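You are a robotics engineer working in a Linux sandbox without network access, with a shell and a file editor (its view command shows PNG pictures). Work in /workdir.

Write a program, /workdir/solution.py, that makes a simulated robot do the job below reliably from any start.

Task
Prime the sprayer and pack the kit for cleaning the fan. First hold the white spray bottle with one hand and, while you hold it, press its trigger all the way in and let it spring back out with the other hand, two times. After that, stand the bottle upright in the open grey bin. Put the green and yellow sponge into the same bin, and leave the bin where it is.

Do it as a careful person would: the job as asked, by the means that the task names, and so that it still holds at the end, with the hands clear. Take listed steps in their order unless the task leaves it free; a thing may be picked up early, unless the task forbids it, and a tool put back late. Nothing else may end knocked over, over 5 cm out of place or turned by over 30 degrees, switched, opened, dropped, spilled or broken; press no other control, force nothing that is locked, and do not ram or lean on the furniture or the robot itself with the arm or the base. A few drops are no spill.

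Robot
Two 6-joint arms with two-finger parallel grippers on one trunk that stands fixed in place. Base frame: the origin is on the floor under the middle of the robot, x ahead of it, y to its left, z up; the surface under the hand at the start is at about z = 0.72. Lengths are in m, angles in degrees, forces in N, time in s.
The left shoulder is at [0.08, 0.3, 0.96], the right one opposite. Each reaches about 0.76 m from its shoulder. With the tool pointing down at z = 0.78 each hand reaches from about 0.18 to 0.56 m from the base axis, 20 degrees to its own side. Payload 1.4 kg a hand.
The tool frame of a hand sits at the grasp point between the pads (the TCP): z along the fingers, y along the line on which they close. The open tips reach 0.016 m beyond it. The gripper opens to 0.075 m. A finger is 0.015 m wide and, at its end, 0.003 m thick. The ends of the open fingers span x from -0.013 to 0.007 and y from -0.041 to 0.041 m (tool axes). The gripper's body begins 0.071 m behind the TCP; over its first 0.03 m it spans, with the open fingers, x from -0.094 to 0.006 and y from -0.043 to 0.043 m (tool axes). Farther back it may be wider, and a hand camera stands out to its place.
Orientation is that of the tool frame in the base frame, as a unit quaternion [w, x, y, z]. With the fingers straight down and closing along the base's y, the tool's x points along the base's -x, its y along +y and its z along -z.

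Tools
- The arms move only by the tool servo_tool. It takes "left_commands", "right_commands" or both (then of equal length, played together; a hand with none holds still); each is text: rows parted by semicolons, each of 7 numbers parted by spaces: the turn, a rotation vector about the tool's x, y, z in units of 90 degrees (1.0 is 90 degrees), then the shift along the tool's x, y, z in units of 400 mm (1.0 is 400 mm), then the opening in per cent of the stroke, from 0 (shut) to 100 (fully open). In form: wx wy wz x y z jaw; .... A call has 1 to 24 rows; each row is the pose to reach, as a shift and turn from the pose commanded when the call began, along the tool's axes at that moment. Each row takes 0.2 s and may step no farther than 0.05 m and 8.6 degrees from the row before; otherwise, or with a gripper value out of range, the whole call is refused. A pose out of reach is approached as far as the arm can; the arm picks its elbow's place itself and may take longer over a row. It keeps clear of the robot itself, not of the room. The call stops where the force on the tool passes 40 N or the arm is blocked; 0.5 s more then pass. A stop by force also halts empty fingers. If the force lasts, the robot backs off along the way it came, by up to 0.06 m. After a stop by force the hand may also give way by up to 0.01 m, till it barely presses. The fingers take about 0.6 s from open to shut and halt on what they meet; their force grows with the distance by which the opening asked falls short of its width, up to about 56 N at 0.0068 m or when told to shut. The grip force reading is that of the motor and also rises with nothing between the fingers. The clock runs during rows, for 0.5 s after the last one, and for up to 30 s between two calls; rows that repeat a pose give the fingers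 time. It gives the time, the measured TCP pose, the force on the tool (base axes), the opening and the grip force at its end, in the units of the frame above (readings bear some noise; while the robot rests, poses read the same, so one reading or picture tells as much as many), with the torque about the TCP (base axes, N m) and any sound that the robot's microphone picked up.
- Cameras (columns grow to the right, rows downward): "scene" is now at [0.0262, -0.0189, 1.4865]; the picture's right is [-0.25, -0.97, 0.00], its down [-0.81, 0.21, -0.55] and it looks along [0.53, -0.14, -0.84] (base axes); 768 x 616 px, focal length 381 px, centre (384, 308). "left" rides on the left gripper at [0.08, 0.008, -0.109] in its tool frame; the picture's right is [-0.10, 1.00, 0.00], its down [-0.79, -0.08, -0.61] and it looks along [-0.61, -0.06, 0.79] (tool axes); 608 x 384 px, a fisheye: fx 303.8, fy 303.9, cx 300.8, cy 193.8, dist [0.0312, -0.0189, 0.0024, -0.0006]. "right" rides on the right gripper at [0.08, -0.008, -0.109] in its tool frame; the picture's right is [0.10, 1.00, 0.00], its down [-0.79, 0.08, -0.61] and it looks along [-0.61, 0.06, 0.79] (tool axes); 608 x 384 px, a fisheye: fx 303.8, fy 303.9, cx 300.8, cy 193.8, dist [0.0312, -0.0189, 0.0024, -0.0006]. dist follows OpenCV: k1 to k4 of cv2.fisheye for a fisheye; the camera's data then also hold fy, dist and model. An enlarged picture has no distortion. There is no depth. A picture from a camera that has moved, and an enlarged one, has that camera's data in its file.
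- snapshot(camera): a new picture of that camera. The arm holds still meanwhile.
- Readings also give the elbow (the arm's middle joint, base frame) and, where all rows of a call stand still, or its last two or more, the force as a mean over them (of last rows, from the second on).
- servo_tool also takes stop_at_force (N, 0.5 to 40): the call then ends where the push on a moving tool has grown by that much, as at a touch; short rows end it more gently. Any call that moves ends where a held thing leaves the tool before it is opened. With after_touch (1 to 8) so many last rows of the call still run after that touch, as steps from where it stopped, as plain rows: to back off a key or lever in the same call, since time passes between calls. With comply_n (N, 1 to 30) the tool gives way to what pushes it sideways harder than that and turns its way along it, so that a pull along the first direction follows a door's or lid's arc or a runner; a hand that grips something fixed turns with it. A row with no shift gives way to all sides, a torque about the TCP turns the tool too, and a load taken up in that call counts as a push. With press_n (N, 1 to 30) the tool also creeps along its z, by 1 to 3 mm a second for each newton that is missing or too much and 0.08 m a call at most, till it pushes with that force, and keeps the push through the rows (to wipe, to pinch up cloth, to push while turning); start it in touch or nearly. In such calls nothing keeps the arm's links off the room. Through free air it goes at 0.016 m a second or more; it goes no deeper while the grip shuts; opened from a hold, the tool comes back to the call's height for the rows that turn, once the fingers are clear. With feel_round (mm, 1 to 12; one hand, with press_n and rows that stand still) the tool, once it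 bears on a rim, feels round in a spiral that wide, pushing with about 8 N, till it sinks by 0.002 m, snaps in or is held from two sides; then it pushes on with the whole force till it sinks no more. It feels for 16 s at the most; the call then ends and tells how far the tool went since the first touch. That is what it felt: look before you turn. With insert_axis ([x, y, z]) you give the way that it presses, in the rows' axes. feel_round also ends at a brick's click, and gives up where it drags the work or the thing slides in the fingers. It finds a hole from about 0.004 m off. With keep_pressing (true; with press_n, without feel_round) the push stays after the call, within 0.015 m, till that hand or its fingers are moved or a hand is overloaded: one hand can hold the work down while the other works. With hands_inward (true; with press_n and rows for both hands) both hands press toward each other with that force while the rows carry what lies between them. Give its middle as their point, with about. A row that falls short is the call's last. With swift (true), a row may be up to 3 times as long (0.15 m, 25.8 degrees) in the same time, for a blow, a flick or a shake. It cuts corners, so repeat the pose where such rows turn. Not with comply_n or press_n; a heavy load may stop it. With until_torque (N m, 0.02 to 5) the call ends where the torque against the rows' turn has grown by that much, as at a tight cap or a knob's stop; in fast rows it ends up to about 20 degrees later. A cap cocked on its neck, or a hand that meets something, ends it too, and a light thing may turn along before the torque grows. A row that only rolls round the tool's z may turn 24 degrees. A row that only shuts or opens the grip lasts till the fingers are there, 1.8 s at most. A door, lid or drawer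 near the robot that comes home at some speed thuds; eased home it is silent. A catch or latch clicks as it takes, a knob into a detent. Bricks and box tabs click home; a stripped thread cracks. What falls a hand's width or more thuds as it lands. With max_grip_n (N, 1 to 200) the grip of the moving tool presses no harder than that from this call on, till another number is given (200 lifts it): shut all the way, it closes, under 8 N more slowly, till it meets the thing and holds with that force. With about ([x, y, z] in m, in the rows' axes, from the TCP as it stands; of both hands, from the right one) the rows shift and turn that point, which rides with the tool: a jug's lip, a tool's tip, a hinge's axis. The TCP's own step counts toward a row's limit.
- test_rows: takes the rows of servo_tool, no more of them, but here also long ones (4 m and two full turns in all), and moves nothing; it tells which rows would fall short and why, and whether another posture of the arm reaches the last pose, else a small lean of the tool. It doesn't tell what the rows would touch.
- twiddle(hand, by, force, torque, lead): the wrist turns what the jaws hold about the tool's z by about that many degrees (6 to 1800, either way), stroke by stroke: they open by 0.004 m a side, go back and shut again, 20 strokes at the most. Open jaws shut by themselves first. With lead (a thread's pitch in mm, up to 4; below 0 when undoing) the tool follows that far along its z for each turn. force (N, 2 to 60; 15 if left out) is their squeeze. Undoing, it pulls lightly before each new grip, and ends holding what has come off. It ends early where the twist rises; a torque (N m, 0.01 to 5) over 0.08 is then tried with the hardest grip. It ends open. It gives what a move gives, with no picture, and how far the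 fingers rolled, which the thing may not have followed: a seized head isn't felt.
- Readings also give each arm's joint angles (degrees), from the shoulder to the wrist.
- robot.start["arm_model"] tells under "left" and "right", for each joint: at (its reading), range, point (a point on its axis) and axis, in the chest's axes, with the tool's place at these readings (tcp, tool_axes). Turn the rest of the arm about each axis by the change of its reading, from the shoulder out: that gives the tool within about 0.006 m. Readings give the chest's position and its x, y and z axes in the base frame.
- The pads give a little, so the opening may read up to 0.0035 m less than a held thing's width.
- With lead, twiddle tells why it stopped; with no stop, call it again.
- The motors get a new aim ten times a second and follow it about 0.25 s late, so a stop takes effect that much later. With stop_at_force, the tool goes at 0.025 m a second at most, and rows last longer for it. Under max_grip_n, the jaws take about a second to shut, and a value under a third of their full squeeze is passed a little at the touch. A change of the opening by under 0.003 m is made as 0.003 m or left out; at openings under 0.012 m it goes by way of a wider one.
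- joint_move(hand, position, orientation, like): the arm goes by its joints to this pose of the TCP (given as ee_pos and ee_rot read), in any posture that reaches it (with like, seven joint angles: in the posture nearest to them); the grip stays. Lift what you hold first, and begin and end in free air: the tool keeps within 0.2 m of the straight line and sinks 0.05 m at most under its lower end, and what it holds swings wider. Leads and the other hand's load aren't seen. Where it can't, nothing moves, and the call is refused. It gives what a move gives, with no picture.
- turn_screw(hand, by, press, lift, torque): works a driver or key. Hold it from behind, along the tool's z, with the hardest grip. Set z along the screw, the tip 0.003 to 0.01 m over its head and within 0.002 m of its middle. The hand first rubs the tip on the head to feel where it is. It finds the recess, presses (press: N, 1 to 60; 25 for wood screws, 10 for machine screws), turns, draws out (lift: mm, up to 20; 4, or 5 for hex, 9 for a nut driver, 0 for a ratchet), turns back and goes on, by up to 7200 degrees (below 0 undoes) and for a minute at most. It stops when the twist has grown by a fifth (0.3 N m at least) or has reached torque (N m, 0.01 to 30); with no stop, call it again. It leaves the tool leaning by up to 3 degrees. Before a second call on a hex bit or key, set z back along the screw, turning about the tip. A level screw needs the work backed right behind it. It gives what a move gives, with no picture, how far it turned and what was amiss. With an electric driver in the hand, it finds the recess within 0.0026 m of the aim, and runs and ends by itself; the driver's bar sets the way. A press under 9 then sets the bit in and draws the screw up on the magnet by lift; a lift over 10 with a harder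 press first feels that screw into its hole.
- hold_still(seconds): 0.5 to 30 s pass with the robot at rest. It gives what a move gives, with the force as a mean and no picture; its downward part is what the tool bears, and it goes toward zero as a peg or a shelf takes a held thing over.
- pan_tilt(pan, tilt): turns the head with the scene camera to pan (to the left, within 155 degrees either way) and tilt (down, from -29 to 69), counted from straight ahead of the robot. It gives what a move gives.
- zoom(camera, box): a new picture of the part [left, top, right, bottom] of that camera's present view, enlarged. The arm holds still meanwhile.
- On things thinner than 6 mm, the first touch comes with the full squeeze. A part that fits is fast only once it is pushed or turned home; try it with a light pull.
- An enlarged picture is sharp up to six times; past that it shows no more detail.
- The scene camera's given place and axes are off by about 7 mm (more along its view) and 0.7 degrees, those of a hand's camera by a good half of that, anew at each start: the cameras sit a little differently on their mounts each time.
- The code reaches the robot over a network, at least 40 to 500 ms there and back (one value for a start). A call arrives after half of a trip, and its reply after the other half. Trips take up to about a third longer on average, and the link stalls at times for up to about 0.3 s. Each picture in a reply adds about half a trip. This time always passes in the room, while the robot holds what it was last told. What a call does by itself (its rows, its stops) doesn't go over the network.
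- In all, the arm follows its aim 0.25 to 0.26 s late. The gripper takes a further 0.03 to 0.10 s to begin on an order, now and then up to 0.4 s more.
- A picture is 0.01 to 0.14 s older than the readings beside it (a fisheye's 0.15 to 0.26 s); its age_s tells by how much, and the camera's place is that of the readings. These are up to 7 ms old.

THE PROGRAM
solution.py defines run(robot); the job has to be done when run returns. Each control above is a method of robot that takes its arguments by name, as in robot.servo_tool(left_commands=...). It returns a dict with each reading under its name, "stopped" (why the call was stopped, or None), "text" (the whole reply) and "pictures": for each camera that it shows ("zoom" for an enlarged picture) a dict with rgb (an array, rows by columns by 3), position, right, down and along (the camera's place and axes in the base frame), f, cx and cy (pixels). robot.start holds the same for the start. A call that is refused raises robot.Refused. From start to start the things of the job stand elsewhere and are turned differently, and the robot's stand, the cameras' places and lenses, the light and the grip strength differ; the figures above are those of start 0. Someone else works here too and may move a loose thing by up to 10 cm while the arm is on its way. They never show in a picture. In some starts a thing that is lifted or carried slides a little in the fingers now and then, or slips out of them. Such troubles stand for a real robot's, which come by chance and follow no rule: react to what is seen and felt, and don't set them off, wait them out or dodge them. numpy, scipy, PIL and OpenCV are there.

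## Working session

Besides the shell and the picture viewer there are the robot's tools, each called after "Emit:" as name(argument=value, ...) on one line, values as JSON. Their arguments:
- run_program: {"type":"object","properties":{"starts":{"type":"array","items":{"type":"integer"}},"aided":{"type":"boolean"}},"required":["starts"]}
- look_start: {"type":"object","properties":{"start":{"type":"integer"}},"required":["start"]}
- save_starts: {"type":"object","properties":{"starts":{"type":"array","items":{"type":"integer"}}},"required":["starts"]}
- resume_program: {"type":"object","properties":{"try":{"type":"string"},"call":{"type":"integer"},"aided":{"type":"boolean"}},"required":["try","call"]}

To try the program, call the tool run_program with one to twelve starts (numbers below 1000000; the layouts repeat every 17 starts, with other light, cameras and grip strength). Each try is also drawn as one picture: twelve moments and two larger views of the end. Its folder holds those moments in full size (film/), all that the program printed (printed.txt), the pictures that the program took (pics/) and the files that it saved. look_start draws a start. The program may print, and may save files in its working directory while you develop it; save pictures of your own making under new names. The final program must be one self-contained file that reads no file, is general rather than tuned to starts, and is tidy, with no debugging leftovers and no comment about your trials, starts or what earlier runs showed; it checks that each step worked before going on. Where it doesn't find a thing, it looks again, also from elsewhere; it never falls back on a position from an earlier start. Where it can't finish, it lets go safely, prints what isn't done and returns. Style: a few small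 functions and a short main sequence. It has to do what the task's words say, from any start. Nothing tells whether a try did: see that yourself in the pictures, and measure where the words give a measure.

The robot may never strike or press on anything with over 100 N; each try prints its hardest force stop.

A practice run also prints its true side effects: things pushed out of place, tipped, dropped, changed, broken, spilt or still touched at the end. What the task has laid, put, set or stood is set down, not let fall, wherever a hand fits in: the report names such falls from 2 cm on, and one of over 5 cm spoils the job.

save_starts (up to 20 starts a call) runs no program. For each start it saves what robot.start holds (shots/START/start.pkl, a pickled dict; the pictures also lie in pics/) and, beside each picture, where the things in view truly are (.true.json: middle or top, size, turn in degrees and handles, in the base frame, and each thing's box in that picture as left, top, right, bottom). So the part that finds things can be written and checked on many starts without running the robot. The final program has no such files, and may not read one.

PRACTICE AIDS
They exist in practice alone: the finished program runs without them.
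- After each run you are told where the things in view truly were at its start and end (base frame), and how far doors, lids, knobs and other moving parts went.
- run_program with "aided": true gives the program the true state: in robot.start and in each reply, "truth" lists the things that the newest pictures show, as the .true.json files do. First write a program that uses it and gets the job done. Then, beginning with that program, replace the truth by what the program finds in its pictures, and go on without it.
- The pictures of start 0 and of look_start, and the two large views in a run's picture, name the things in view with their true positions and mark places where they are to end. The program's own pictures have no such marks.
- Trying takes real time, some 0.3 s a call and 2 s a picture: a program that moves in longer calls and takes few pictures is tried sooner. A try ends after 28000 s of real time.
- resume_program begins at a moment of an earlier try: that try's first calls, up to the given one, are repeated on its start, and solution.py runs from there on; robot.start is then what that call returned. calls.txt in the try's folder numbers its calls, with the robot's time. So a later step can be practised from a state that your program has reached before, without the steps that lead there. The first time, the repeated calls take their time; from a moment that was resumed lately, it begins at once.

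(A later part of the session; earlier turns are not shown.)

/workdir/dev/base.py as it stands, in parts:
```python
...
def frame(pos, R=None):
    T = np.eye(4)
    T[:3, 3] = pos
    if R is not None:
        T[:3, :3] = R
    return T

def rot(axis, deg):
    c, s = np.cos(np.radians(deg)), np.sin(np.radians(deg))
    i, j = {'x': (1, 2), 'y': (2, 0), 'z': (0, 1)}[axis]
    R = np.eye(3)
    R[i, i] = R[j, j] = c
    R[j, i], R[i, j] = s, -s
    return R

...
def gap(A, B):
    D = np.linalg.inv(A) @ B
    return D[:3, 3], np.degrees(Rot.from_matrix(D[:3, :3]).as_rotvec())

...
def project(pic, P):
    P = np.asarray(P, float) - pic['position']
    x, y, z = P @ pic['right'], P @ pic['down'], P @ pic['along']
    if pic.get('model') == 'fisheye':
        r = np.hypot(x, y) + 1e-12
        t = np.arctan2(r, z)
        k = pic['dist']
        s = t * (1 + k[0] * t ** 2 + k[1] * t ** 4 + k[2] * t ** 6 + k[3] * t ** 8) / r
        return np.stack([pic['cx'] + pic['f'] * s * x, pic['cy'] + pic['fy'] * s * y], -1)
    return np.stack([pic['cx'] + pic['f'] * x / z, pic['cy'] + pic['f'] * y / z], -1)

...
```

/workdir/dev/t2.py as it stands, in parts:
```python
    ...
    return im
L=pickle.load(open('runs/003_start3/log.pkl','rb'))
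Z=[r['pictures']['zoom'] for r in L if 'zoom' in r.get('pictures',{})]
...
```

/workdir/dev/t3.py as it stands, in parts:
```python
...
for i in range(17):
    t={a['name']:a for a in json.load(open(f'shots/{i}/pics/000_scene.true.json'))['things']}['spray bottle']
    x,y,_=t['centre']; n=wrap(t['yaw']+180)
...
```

View /workdir/tmp/a.png

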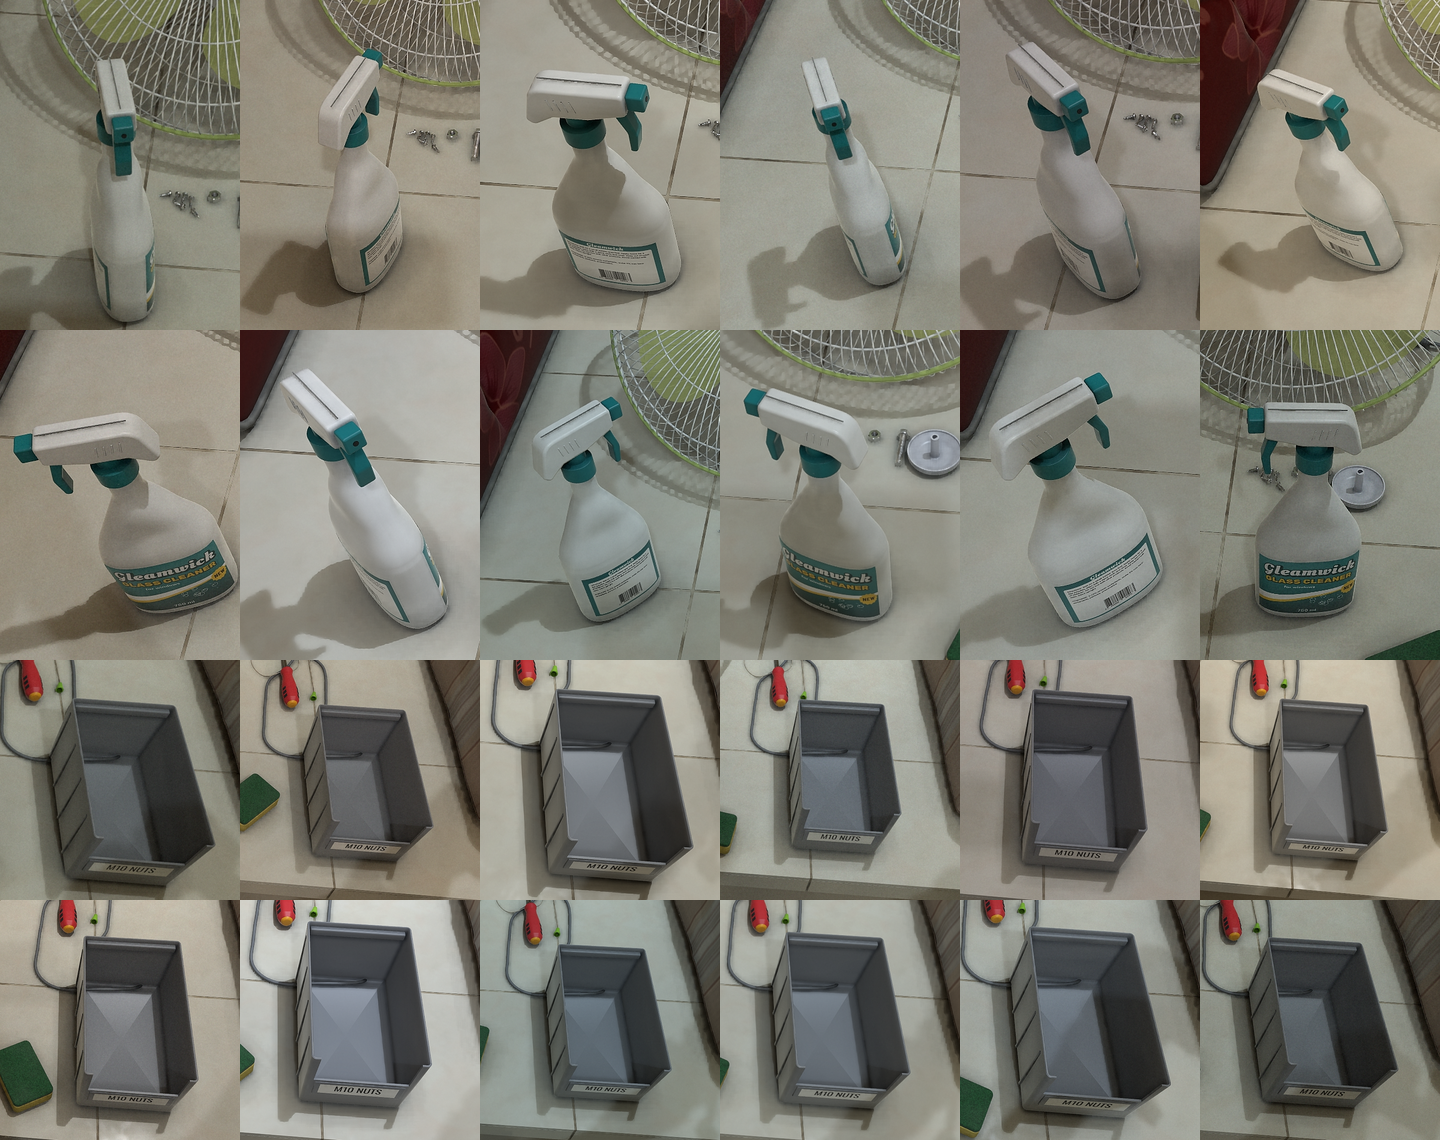

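```bash
cd /workdir; cat > dev/data.py <<'EOF'
import pickle, glob, numpy as np
def load():
    D={}
    for d in ['runs/004_start2','runs/004_start6']+sorted(glob.glob('runs/005_start*')):
        L=pickle.load(open(d+'/log.pkl','rb'))
        pics=[list(r['pictures'].values())[0] for r in L if r.get('pictures')]
        tr={}
        for r in L:
            for t in r.get('truth',[]): tr[t['name']]=t
        D[int(d.split('start')[1])]=(pics,tr)
    return dict(sorted(D.items()))
EOF
cat > dev/t4.py <<'EOF'
import sys; sys.path.insert(0,'dev')
from base import *
import data
for i,(pics,tr) in data.load().items():
    sc,zb,zn,zs=pics
    tile=np.median(zs['rgb'].reshape(-1,3),0)
    c=zs['rgb'][290:326,366:402].reshape(-1,3); g=np.median(c,0)
    im=cv2.GaussianBlur(zb['rgb'][:300].astype(np.float32),(0,0),1).reshape(-1,3)
    t=(np.minimum(im[:,1],im[:,2])-im[:,0])/(im[:,1:].max(1)+8)
    m=t>0.3
    u,v=project(zn,np.array(tr['parts bin']['centre'])+[0,-0.07,0.02]).astype(int); w=np.median(zn['rgb'][v-8:v+8,u-8:u+8].reshape(-1,3),0)
    u,v=project(zn,np.array(tr['parts bin']['centre'])+[0,0.072,0.0]).astype(int); w2=np.median(zn['rgb'][v-8:v+8,u-3:u+3].reshape(-1,3),0)
    print(i,'tile',tile,'green',g,'teal',np.median(im[m],0).round(),np.percentile(t[m],[10,50]).round(2),'B/G',np.percentile(im[m,2]/im[m,1],[2,98]).round(2),'bin in',(w/tile).round(2),'out',(w2/tile).round(2))
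EOF
python3 dev/t4.py
```

```text
0 tile [144. 143. 127.] green [34. 61. 39.] teal [23. 66. 64.] [0.4  0.55] B/G [0.85 1.  ] bin in [0.32 0.33 0.36] out [0.53 0.53 0.52]
1 tile [159. 152. 135.] green [38. 65. 42.] teal [28. 73. 71.] [0.35 0.5 ] B/G [0.93 1.03] bin in [0.37 0.38 0.41] out [0.54 0.53 0.53]
2 tile [146. 146. 136.] green [32. 62. 41.] teal [23. 60. 59.] [0.35 0.53] B/G [0.94 1.06] bin in [0.32 0.34 0.37] out [0.65 0.64 0.62]
3 tile [132. 135. 123.] green [31. 60. 39.] teal [20. 56. 55.] [0.42 0.56] B/G [0.93 1.05] bin in [0.32 0.33 0.35] out [0.45 0.46 0.46]
4 tile [167. 164. 150.] green [39. 71. 45.] teal [27. 54. 48.] [0.32 0.4 ] B/G [0.81 1.03] bin in [0.33 0.34 0.36] out [0.62 0.61 0.6 ]
5 tile [139. 139. 125.] green [35. 60. 40.] teal [25. 71. 70.] [0.39 0.56] B/G [0.91 1.04] bin in [0.4  0.4  0.45] out [0.73 0.73 0.75]
6 tile [135. 137. 129.] green [32. 62. 41.] teal [29. 68. 70.] [0.4  0.49] B/G [0.95 1.07] bin in [0.37 0.38 0.4 ] out [0.6 0.6 0.6]
7 tile [141. 134. 123.] green [31. 54. 35.] teal [23. 57. 56.] [0.39 0.54] B/G [0.95 1.05] bin in [0.36 0.37 0.41] out [0.61 0.66 0.74]
8 tile [164. 155. 134.] green [40. 71. 44.] teal [33. 76. 70.] [0.34 0.46] B/G [0.89 0.99] bin in [0.38 0.39 0.42] out [0.73 0.73 0.73]
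9 tile [154. 147. 133.] green [37. 66. 42.] teal [22. 57. 54.] [0.39 0.53] B/G [0.91 1.03] bin in [0.32 0.33 0.36] out [0.36 0.34 0.31]
10 tile [174. 173. 163.] green [41. 74. 51.] teal [29. 75. 75.] [0.4  0.55] B/G [0.97 1.08] bin in [0.34 0.35 0.38] out [0.61 0.61 0.62]
11 tile [139. 145. 135.] green [33. 65. 44.] teal [26. 73. 75.] [0.43 0.57] B/G [0.97 1.08] bin in [0.36 0.38 0.41] out [0.62 0.63 0.64]
12 tile [152. 153. 142.] green [38. 72. 48.] teal [26. 69. 68.] [0.39 0.55] B/G [0.96 1.06] bin in [0.39 0.39 0.42] out [0.64 0.68 0.77]
13 tile [102. 106.  99.] green [34. 68. 45.] teal [26. 63. 61.] [0.37 0.49] B/G [0.88 1.06] bin in [0.4  0.39 0.39] out [0.85 0.84 0.84]
```

```bash
cd /workdir; cat > dev/vis.py <<'EOF'

# ---------------------------------------------------------------- vision
TABLE = 0.72

def box(xs, ys, zs):
    return np.array([(x, y, z) for x in xs for y in ys for z in zs]) / 1000

def slab(profile, half):
    return np.array([(x, y, z) for x, z in profile for y in (-half, half)]) / 1000

def lathe(*rings, power=1.0):
    a = np.linspace(0, 2 * np.pi, 20, endpoint=False)
    c, s = (np.sign(f) * abs(f) ** power for f in (np.cos(a), np.sin(a)))
    return np.vstack([np.c_[rx * c, ry * s, z + 0 * a] for rx, ry, z in rings]) / 1000

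def split(axis, at, low, high):
    return dict(axis=axis, at=at / 1000, low=low, high=high)

def back_to_front(node, eye):
    if not isinstance(node, dict):
        return node
    far, near = ('low', 'high') if eye[node['axis']] > node['at'] else ('high', 'low')
    return back_to_front(node[far], eye) + back_to_front(node[near], eye)

BP = dict(cr=16.5, c0=205, c1=223, sr=11, nr=14, hw=14.5, nx=60, nw=8.5, n0=247.5, n1=264.5, hx=45, tw=6.5,
          a0=33, a1=41, k0=39.5, k1=47.5, kz=222, t0=38, t1=45, tz=200, hb=237, hf=245, tailx=-40, tailz=226, top=270)

def bottle_shape(pull=0.0, P=BP):
    g = type('G', (), P)
    pivot = np.array([0.038, 0, 0.248])
    trig = [((slab(p, g.tw) - pivot) @ rot('y', pull).T + pivot, 1) for p in (
        [(g.a0, 246), (g.a1, 246), (g.k1, g.kz), (g.k0, g.kz)], [(g.k0, g.kz), (g.k1, g.kz), (g.t1, g.tz), (g.t0, g.tz)])]
    column = split(2, g.c0, [(lathe((g.nr, g.nr, 190), (g.nr, g.nr, g.c0)), 0)],
                   split(2, g.c1, [(lathe((g.cr, g.cr, g.c0), (g.cr, g.cr, g.c1)), 1)], [(lathe((g.sr, g.sr, g.c1), (g.sr, g.sr, g.hb)), 1)]))
    head = split(0, g.hx, [(slab([(-20, g.hb), (15, g.hb), (g.hx, g.hf), (g.hx, g.top), (-20, g.top)], g.hw), 0)],
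                 [(box((g.hx, g.nx), (-g.nw, g.nw), (g.n0, g.n1)), 1)])
    tail = [(slab([(g.tailx, g.tailz + 3), (g.tailx + 4, g.tailz), (-20, g.hb), (-20, g.top), (-29, 263)], g.hw), 0)]
    return split(0, -20, tail, split(2, 240, split(0, 18, column, trig), head))

def ramp(v, lo, hi):
    return np.clip((v - lo) / (hi - lo), 0, 1)

def teal(rgb):
    r, g, b = np.moveaxis(rgb, -1, 0)
    return ramp((g - r) / (g + 8), 0.15, 0.35) * ramp((b + 2) / (g + 2), 0.72, 0.82) * ramp((b - r) / (b + 8), 0.1, 0.2)

class View:
    """A square, undistorted cut of a picture, centred on a point."""
    def __init__(self, pic, centre, half, n=160):
        self.eye, self.n = np.array(pic['position']), n
        z = centre - self.eye
        self.f = np.linalg.norm(z) * n / 2 / half
        z = z / np.linalg.norm(z)
        x = np.cross(pic['down'], z); x /= np.linalg.norm(x)
        self.R = np.c_[x, np.cross(z, x), z]
        grid = np.stack(np.meshgrid(np.arange(n), np.arange(n)), -1)
        uv = (project(pic, self.eye + self.rays(grid)) - 0.5).astype(np.float32)
        shrink = np.linalg.norm(uv[n // 2, n // 2 + 1] - uv[n // 2, n // 2])
        rgb = cv2.GaussianBlur(pic['rgb'].astype(np.float32), (0, 0), max(0.4 * shrink, 0.6))
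        self.rgb = cv2.remap(rgb, uv[..., 0], uv[..., 1], cv2.INTER_LINEAR)
        h, w = rgb.shape[:2]
        self.valid = ((uv >= 0) & (uv <= (w - 1, h - 1))).all(-1).astype(np.float32)
    def rays(self, uv):
        xy = (np.asarray(uv) - (self.n - 1) / 2) / self.f
        return np.concatenate([xy, np.ones_like(xy[..., :1])], -1) @ self.R.T
    def draw(self, shape, T, outline=False):
        im = np.zeros((3 * self.n, 3 * self.n), np.uint8)
        for pts, value in back_to_front(shape, (self.eye - T[:3, 3]) @ T[:3, :3]):
            P = (pts @ T[:3, :3].T + T[:3, 3] - self.eye) @ self.R
            uv = 3 * (self.f * P[:, :2] / np.maximum(P[:, 2:], 0.01) + self.n / 2) - 0.5
            cv2.fillConvexPoly(im, cv2.convexHull(np.round(uv * 16).astype(np.int32)), 255 if outline else int(255 * value), shift=4)
        return cv2.resize(im, (self.n, self.n), interpolation=cv2.INTER_AREA).astype(np.float32) / 255

def nudged(T, about, x):
    R = Rot.from_rotvec(np.radians(x[3:6])).as_matrix()
    return T @ frame(about + x[:3] - R @ about, R)

def descend(draw, seen, weight, spread, step, blurs=(4, 2, 1, 1)):
    """Gauss-Newton on the blurred difference between drawing and mask, with a prior on the parameters."""
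    x = np.zeros(len(spread))
    free = np.flatnonzero(spread)
    for blur in blurs:
        res = lambda x: np.r_[cv2.GaussianBlur((draw(x) - seen) * weight, (0, 0), blur).ravel(), 0.5 * x[free] / spread[free]]
        r = res(x)
        for _ in range(4):
            J = np.stack([(res(x + d) - res(x - d)) / (2 * d.sum()) for d in np.diag(step)[free]], 1)
            d = np.zeros_like(x)
            d[free] = -np.linalg.solve(J.T @ J, J.T @ r)
            trials = [(res(x + k * d), x + k * d) for k in (0.4, 1, 2)]
            r2, x2 = min(trials, key=lambda t: t[0] @ t[0])
            gain = 1 - (r2 @ r2) / (r @ r)
            if gain > 0:
                r, x = r2, x2
            if gain < 0.01:
                break
    return x

def overlay(view, drawn, k=3):
    im = cv2.resize(np.clip(255 * (view.rgb / 255) ** 0.7, 0, 255).astype(np.uint8), None, fx=k, fy=k, interpolation=cv2.INTER_CUBIC)
    m = (cv2.resize(drawn, None, fx=k, fy=k) > 0.5).astype(np.uint8)
    im[(m - cv2.erode(m, np.ones((3, 3)))) > 0] = (255, 0, 0)
    return im
EOF
cat > dev/t5.py <<'EOF'
exec(open('dev/base.py').read()); exec(open('dev/vis.py').read())
import sys; sys.path.insert(0,'dev'); import data
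HEAD=np.array([0.015,0,0.23])
def truth_T(t): 
    R=rot('z',t['yaw']+180); return frame(np.r_[t['centre'][:2],0.72]-R@[0.0055,0,0],R)
items=[]
for i,(pics,tr) in data.load().items():
    items.append((pics[1],truth_T(tr['spray bottle']),np.array([.03,.03,0,1,1,3.])))
L=pickle.load(open('runs/003_start3/log.pkl','rb'))
T3=frame([0.57,0.006,0.72],rot('z',97))@frame([-0.0055,0,0])
for r in L:
    for c,p in r.get('pictures',{}).items():
        if p['position'][2]<1.2: items.append((p,T3,np.array([.03,.03,.03,5,5,5.])))
step=np.array([.0007]*3+[1.]*3)
S=[]
for pic,T,sp in items:
    v=View(pic,(T@np.r_[HEAD,1])[:3],0.07,200); seen=teal(v.rgb)
    x=descend(lambda x:v.draw(bottle_shape(),nudged(T,HEAD,x)),seen,v.valid,sp,step,(16,8,4,2,1))
    T1=nudged(T,HEAD,x)
    w=cv2.dilate(v.draw(bottle_shape(),T1,True),np.ones((15,15)))*v.valid
    S.append([v,seen,w,T,sp,T1]); print(x.round(4))
keys=list(BP); P=dict(BP)
for it in range(4):
    def dr(x):
        sh=bottle_shape(0,{k:P[k]+d for k,d in zip(keys,x)})
        return np.hstack([s[0].draw(sh,s[5]) for s in S])
    sp=np.full(len(keys),0.7); sp[keys.index('top')]=0
    x=descend(dr,np.hstack([s[1] for s in S]),np.hstack([s[2] for s in S]),sp,np.full(len(keys),0.4),(1,))
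    P={k:round(float(P[k]+d),1) for k,d in zip(keys,x)}; print(P)
    sh=bottle_shape(0,P)
    for s in S:
        x=descend(lambda x:s[0].draw(sh,nudged(s[5],HEAD,x)),s[1],s[2],s[4],step,(1,)); s[5]=nudged(s[5],HEAD,x)
ims=[]
for s in S:
    d=s[0].draw(sh,s[5]); print(np.r_[gap(s[3]@frame(HEAD),s[5]@frame(HEAD))].round(4), (np.minimum(d,s[1])*s[2]).sum()/(np.maximum(d,s[1])*s[2]).sum())
    ims.append(overlay(s[0],d,2)[50:350,50:350])
ims=[ims[k] for k in (0,1,3,4,5,7,9,11,14,15,16,17)]
cv2.imwrite('tmp/a.png',np.vstack([np.hstack(ims[k:k+4]) for k in (0,4,8)])[...,::-1])
EOF
time python3 dev/t5.py
```

```text
[ 0.0121 -0.0017  0.     -0.9953  0.5212 -2.1952]
[-0.0012  0.0033  0.     -0.9846 -2.606  -1.0924]
[ 0.0049  0.0107  0.      0.0145 -0.1778 -1.0565]
[ 0.0131  0.0013  0.      1.9022 -1.1272  0.5419]
[ 0.0018 -0.001   0.      1.0545 -0.0449  0.6496]
[-0.0055  0.0064  0.      0.7049  1.4781  0.456 ]
[ 0.0108 -0.0111  0.      0.0108 -0.3273  2.1551]
[-0.0146 -0.0005  0.     -1.067  -0.1332 -1.4343]
[ 0.001   0.011   0.      0.2646  0.0133 -2.295 ]
[-0.0093  0.0075  0.     -0.5986 -4.8437  4.0874]
[-0.0093  0.0047  0.     -0.1622  0.5636 -1.4515]
[-0.0099 -0.0017  0.     -0.8158 -3.7037 -2.0948]
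[ 0.015   0.0042  0.      0.1163 -4.6793  3.0445]
[-0.0026  0.0058  0.     -0.9563 -2.1774 -1.7973]
[-0.0176 -0.0153  0.0065 -0.0084 -1.7006 -7.7626]
[-0.0127 -0.0139  0.0165 -6.7371  0.8061 -7.4623]
[ -0.0104  -0.0077   0.0113 -13.8063   3.6111  -9.1747]
[ -0.0085  -0.0047   0.0118 -20.19     5.8382  -8.6391]
{'cr': 16.2, 'c0': 204.6, 'c1': 223.4, 'sr': 9.4, 'nr': 16.1, 'hw': 12.9, 'nx': 59.4, 'nw': 7.3, 'n0': 250.1, 'n1': 264.2, 'hx': 46.1, 'tw': 6.0, 'a0': 33.2, 'a1': 40.3, 'k0': 39.9, 'k1': 47.0, 'kz': 217.1, 't0': 39.3, 't1': 43.1, 'tz': 197.1, 'hb': 235.5, 'hf': 247.1, 'tailx': -36.9, 'tailz': 223.4, 'top': 270.0}
{'cr': 15.8, 'c0': 203.9, 'c1': 223.2, 'sr': 9.5, 'nr': 18.7, 'hw': 12.3, 'nx': 59.3, 'nw': 7.1, 'n0': 250.5, 'n1': 264.1, 'hx': 46.3, 'tw': 6.1, 'a0': 32.7, 'a1': 38.9, 'k0': 40.5, 'k1': 46.7, 'kz': 217.4, 't0': 39.3, 't1': 42.6, 'tz': 196.9, 'hb': 235.4, 'hf': 247.5, 'tailx': -34.8, 'tailz': 221.4, 'top': 270.0}
{'cr': 15.7, 'c0': 203.9, 'c1': 223.2, 'sr': 9.4, 'nr': 18.9, 'hw': 12.1, 'nx': 59.2, 'nw': 7.1, 'n0': 250.5, 'n1': 264.1, 'hx': 46.3, 'tw': 6.1, 'a0': 32.6, 'a1': 38.6, 'k0': 40.6, 'k1': 46.6, 'kz': 217.4, 't0': 39.2, 't1': 42.6, 'tz': 196.8, 'hb': 235.5, 'hf': 247.5, 'tailx': -33.7, 'tailz': 220.4, 'top': 270.0}
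{'cr': 15.7, 'c0': 203.9, 'c1': 223.2, 'sr': 9.4, 'nr': 18.9, 'hw': 12.1, 'nx': 59.2, 'nw': 7.1, 'n0': 250.5, 'n1': 264.1, 'hx': 46.3, 'tw': 6.1, 'a0': 32.6, 'a1': 38.5, 'k0': 40.6, 'k1': 46.6, 'kz': 217.3, 't0': 39.2, 't1': 42.6, 'tz': 196.8, 'hb': 235.5, 'hf': 247.5, 'tailx': -33.3, 'tailz': 220.2, 'top': 270.0}
[ 0.0118 -0.0027  0.     -0.1978 -0.1799 -0.1505] 0.9247007
[-0.0012  0.0023  0.      0.9979 -4.737  -2.044 ] 0.81614447
[ 0.0052  0.01   -0.      1.0855 -0.3517 -0.0552] 0.9132336
[ 0.0131  0.0019  0.     -0.4944 -1.9518  3.0201] 0.90996313
[ 0.0023 -0.0018 -0.      1.4716 -0.8288 -0.1027] 0.86612576
[-0.0054  0.0068  0.      0.2393  0.4249 -0.2027] 0.9218962
[ 0.0109 -0.0101 -0.     -0.8063 -1.3818  0.1327] 0.93809247
[-0.0149 -0.0015  0.     -0.0281  0.015   1.1131] 0.9214657
[ 0.0011  0.0103 -0.      0.9973  0.3266 -0.4172] 0.94936454
[-0.0094  0.0083 -0.     -2.5735 -5.4897  5.2297] 0.84912103
[-0.0095  0.0039  0.      0.2667  0.2829  0.7075] 0.9390074
[-0.0097 -0.002   0.      1.3909 -4.2004 -3.5352] 0.89446455
[ 0.015   0.005  -0.     -2.028  -6.2563  4.2635] 0.8637343
[-0.0026  0.005   0.      0.2213 -2.668  -2.6176] 0.912285
[-0.0141 -0.0115  0.0069  0.8369 -0.4056 -4.0564] 0.8934255
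[-0.0063 -0.006   0.013  -1.8991 -0.083  -2.8976] 0.90626246
[-0.0065 -0.0036  0.0087 -1.3596 -0.463  -3.7284] 0.8920138
[-0.0047 -0.0018  0.0082 -0.9199 -0.3357 -2.6589] 0.88924205
real	0m8.958s
user	0m13.555s
sys	0m0.770s
```

View /workdir/tmp/a.png

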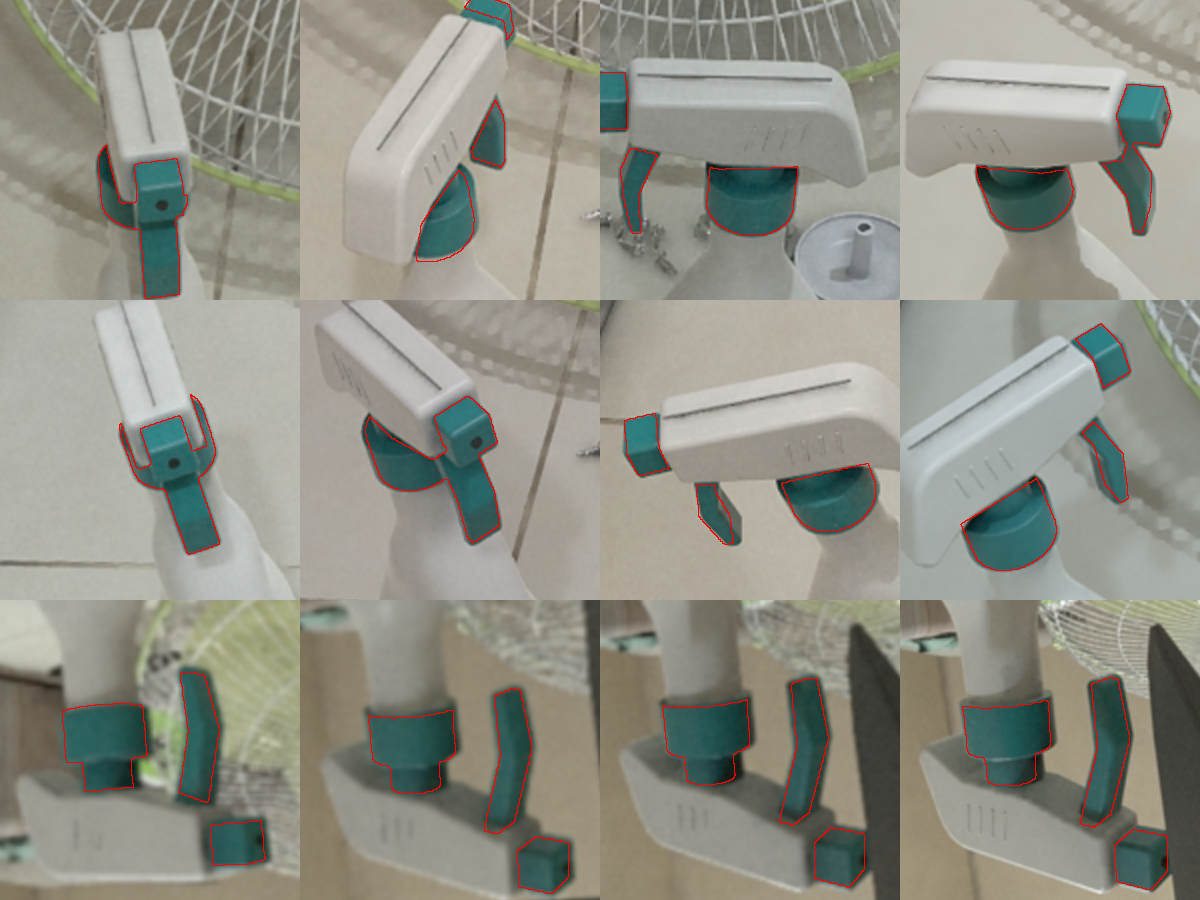

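```bash
cd /workdir; cat > dev/t6.py <<'EOF'
exec(open('dev/base.py').read()); exec(open('dev/vis.py').read())
import sys; sys.path.insert(0,'dev'); import data
HEAD=np.array([0.015,0,0.23])
def truth_T(t): 
    R=rot('z',t['yaw']+180); return frame(np.r_[t['centre'][:2],0.72]-R@[0.0055,0,0],R)
D=data.load()
V=[View(D[i][0][1],(truth_T(D[i][1]['spray bottle'])@np.r_[HEAD,1])[:3],0.06,240) for i in (1,9,4,11)]
L=pickle.load(open('runs/003_start3/log.pkl','rb'))
p=[r['pictures']['zoom'] for r in L if 'zoom' in r.get('pictures',{})][2]
V.append(View(p,np.array([0.57,0.012,0.96]),0.055,240))
s=pickle.load(open('shots/2/start.pkl','rb'))
V.append(View(s['pictures']['left'],np.array([0.372,0.345,0.94]),0.055,240))
rows=[[],[],[]]
for v in V:
    r,g,b=np.moveaxis(v.rgb,-1,0)
    rows[0].append(np.clip(255*(v.rgb/255)**0.7,0,255).astype(np.uint8))
    t=((g+b)/2-r)/((g+b)/2+8)
    rows[1].append(cv2.applyColorMap((np.clip((t+0.2)/0.8,0,1)*255).astype(np.uint8),cv2.COLORMAP_TURBO)[...,::-1])
    rows[2].append(np.repeat((ramp(t,0.08,0.24)*ramp((b+2)/(g+2),0.72,0.82)*255).astype(np.uint8)[...,None],3,-1))
cv2.imwrite('tmp/a.png',np.vstack([np.hstack(r) for r in rows])[...,::-1])
EOF
python3 dev/t6.py
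```

```text
(no output)
```

View /workdir/tmp/a.png

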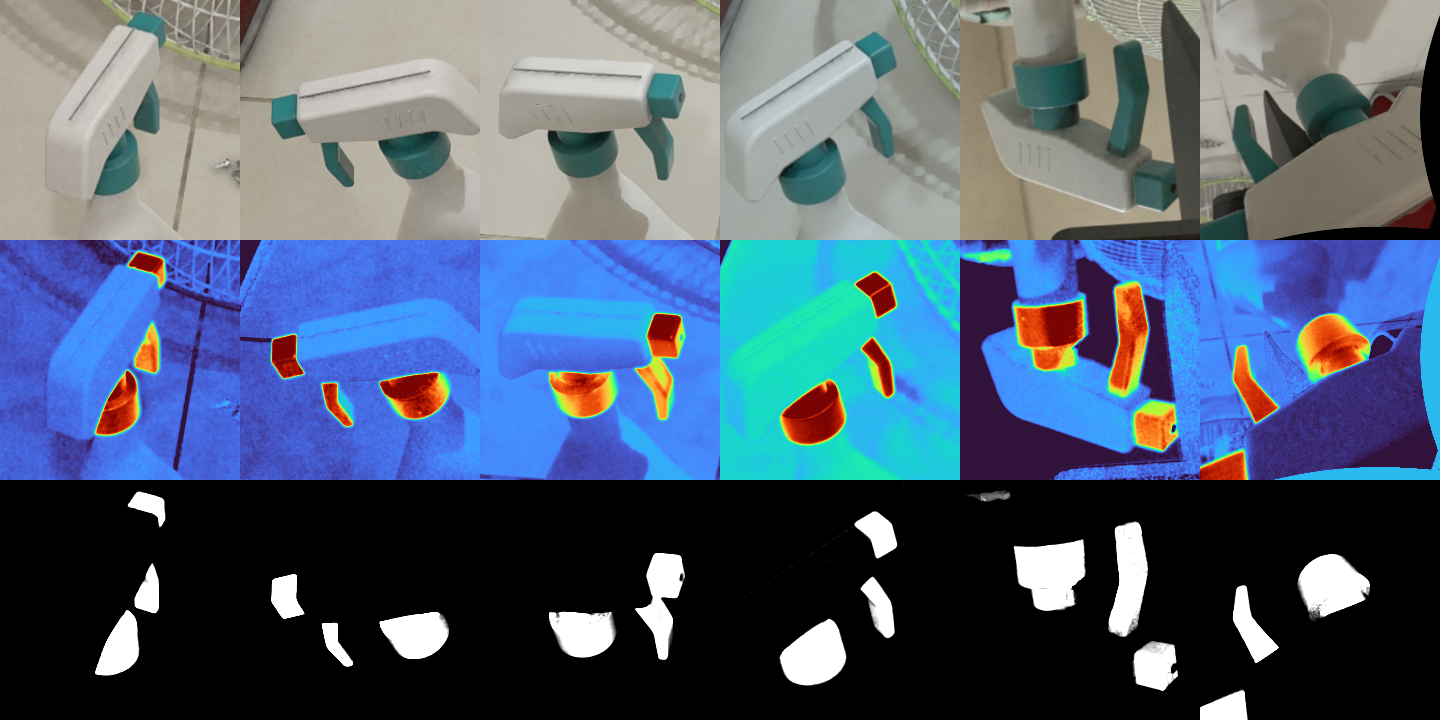

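```bash
cd /workdir; ls; ls dev runs; cat dev/base.py
```

```text
dev
pics
runs
shots
solution.py
start0
tmp
dev:
base.py
data.py
ex1.py
ex2.py
ex3.py
kin.py
mont.py
t1.py
t2.py
t3.py
t4.py
t5.py
t6.py
vis.py

runs:
002_start3
003_start3
004_start13
004_start2
004_start6
004_start9
005_start0
005_start1
005_start10
005_start11
005_start12
005_start13
005_start3
005_start4
005_start5
005_start7
005_start8
005_start9
006_start3
import time, pickle
import numpy as np
import cv2
from scipy.spatial.transform import Rotation as Rot

np.set_printoptions(precision=4, suppress=True, linewidth=150)
SIDE = {'left': 1, 'right': -1}

def frame(pos, R=None):
    T = np.eye(4)
    T[:3, 3] = pos
    if R is not None:
        T[:3, :3] = R
    return T

def rot(axis, deg):
    c, s = np.cos(np.radians(deg)), np.sin(np.radians(deg))
    i, j = {'x': (1, 2), 'y': (2, 0), 'z': (0, 1)}[axis]
    R = np.eye(3)
    R[i, i] = R[j, j] = c
    R[j, i], R[i, j] = s, -s
    return R

def tool_rot(az, pitch, roll=0.0):
    return rot('z', az) @ rot('y', 90 + pitch) @ rot('z', roll)

def wrap(a):
    return (a + 180) % 360 - 180

UPPER, FORE, FORE_UP, WRIST, HAND, OFFSET = 0.264, 0.245, 0.06, 0.074, 0.1663, 0.044
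LO = np.array([-120, -88, 2, -88, -88, -118.]); HI = np.array([120, 118, 175, 88, 88, 118.])

def links(hand, q):
    A = rot('z', q[0])
    sh = np.array([0.06, 0.3 * SIDE[hand], 0.96]) + A @ [0.02, 0, 0]
    el = sh + A @ rot('y', q[1]) @ [0, 0, UPPER]
    w1 = el + A @ rot('y', q[1] + q[2] - 90) @ [FORE, 0, FORE_UP]
    B = A @ rot('y', q[1] + q[2] + q[3] - 90)
    w2 = w1 + B @ [WRIST, 0, 0]
    R = B @ rot('z', q[4]) @ rot('y', 90) @ rot('z', q[5])
    return sh, el, w1, w2, frame(w2 + R @ [OFFSET, 0, HAND], R)

def fk(hand, q):
    return links(hand, q)[-1]

def ik(hand, T):
    R = T[:3, :3]
    w2 = T[:3, 3] - R @ [OFFSET, 0, HAND] - [0.06, 0.3 * SIDE[hand], 0.96]
    az = np.degrees(np.arctan2(w2[1], w2[0]))
    M = rot('z', -az) @ R
    z = M[:, 2]
    yaw = np.degrees(np.arcsin(np.clip(z[1], -1, 1)))
    p = np.arctan2(-z[2], z[0])
    N = (rot('y', np.degrees(p)) @ rot('z', yaw) @ rot('y', 90)).T @ M
    roll = np.degrees(np.arctan2(N[1, 0], N[0, 0]))
    r = np.hypot(w2[0], w2[1]) - 0.02 - WRIST * np.cos(p)
    h = w2[2] + WRIST * np.sin(p)
    L = np.hypot(FORE, FORE_UP)
    c = (r * r + h * h - UPPER ** 2 - L * L) / (2 * UPPER * L)
    if abs(c) > 1:
        return None
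    bend = np.arccos(c)
    j2 = np.degrees(np.arctan2(r, h) - np.arctan2(L * np.sin(bend), UPPER + L * np.cos(bend)))
    j3 = np.degrees(bend + np.arctan2(FORE_UP, FORE))
    return np.array([az, j2, j3, wrap(np.degrees(p) + 90 - j2 - j3), yaw, roll])

def margin(hand, T):
    q = ik(hand, T)
    if q is None:
        return -99
    lo = LO.copy(); lo[2] = 14
    return min((q - lo).min(), (HI - q).min())

def pose_of(r, hand):
    w, x, y, z = r[hand + '_ee_rot']
    return frame(r[hand + '_ee_pos'], Rot.from_quat([x, y, z, w]).as_matrix())

def gap(A, B):
    D = np.linalg.inv(A) @ B
    return D[:3, 3], np.degrees(Rot.from_matrix(D[:3, :3]).as_rotvec())

def line(A, B, step=0.03, turn=6.0):
    d, w = gap(A, B)
    n = int(max(np.linalg.norm(d) / step, np.linalg.norm(w) / turn)) + 1
    return [A @ frame(d * k / n, Rot.from_rotvec(np.radians(w) * k / n).as_matrix()) for k in range(1, n + 1)]

def arc(hand, A, B, step=0.03, turn=6.0):
    qa, qb = ik(hand, A), ik(hand, B)
    n = 1
    while True:
        P = [fk(hand, qa + (qb - qa) * k / n) for k in range(n + 1)]
        if all(np.linalg.norm(g[0]) < step and np.linalg.norm(g[1]) < turn for g in map(gap, P[:-1], P[1:])):
            return P[1:]
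        n += 1

class Bot:
    def __init__(self, robot):
        self.robot = robot
        self.r = robot.start
        self.jaw = {'left': 100, 'right': 100}
        self.log = []
    def pose(self, hand):
        return pose_of(self.r, hand)
    def call(self, name, **kw):
        t = time.time()
        r = getattr(self.robot, name)(**kw)
        if 'left_ee_pos' in r:
            self.r = r
        if r.get("stopped"): print(name, 't=%.1f' % r.get('time_s', -1), 'real %.1f' % (time.time() - t), 'stopped', r.get('stopped'), list(r.get('pictures', {})))
        self.log.append(dict(r))
        return r
    def play(self, paths, jaw=None, **kw):
        n = max(len(p) for p in paths.values())
        paths = {h: list(p) + [p[-1]] * (n - len(p)) for h, p in paths.items()}
        if jaw is not None:
            for h in paths: self.jaw[h] = jaw
        base = {h: self.pose(h) for h in paths}
        for k in range(0, n, 24):
            cmd = {}
            for h, p in paths.items():
                rows = [gap(base[h], T) for T in p[k:k + 24]]
                cmd[h + '_commands'] = '; '.join(' '.join('%.5f' % v for v in (*(w / 90), *(d / 0.4), self.jaw[h])) for d, w in rows)
                base[h] = p[k:k + 24][-1]
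            r = self.call('servo_tool', **cmd, **kw)
            if r['stopped']:
                break
        for h in paths:
            d, w = gap(paths[h][-1], self.pose(h))
            print('   ', h, 'at', self.pose(h)[:3, 3], 'err', d, w.round(1), 'F', self.r[h + '_wrist_force'], 'w', self.r[h + '_width'], self.r[h + '_grasp_force'])
        return r

def project(pic, P):
    P = np.asarray(P, float) - pic['position']
    x, y, z = P @ pic['right'], P @ pic['down'], P @ pic['along']
    if pic.get('model') == 'fisheye':
        r = np.hypot(x, y) + 1e-12
        t = np.arctan2(r, z)
        k = pic['dist']
        s = t * (1 + k[0] * t ** 2 + k[1] * t ** 4 + k[2] * t ** 6 + k[3] * t ** 8) / r
        return np.stack([pic['cx'] + pic['f'] * s * x, pic['cy'] + pic['fy'] * s * y], -1)
    return np.stack([pic['cx'] + pic['f'] * x / z, pic['cy'] + pic['f'] * y / z], -1)

def zoom_at(b, cam, pic, P, half):
    u, v = project(pic, P)
    return b.call('zoom', camera=cam, box=[int(u - half * 1.25), int(v - half), int(u + half * 1.25), int(v + half)])

def go_home(b):
    paths = {}
    for h in SIDE:
        A = b.pose(h)
        x, y, z0 = A[:3, 3]
        path, pitch = [A], 90
        for z in np.arange(z0 + 0.015, 1.12, 0.015):
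            while margin(h, frame([x, y, z], tool_rot(0, pitch))) < 8:
                pitch -= 1
            path += line(path[-1], frame([x, y, z], tool_rot(0, pitch)))
        H = frame([0.24, 0.48 * SIDE[h], 1.10], tool_rot(45 * SIDE[h], 30))
        paths[h] = path[1:] + arc(h, path[-1], H)
    b.play(paths)
```

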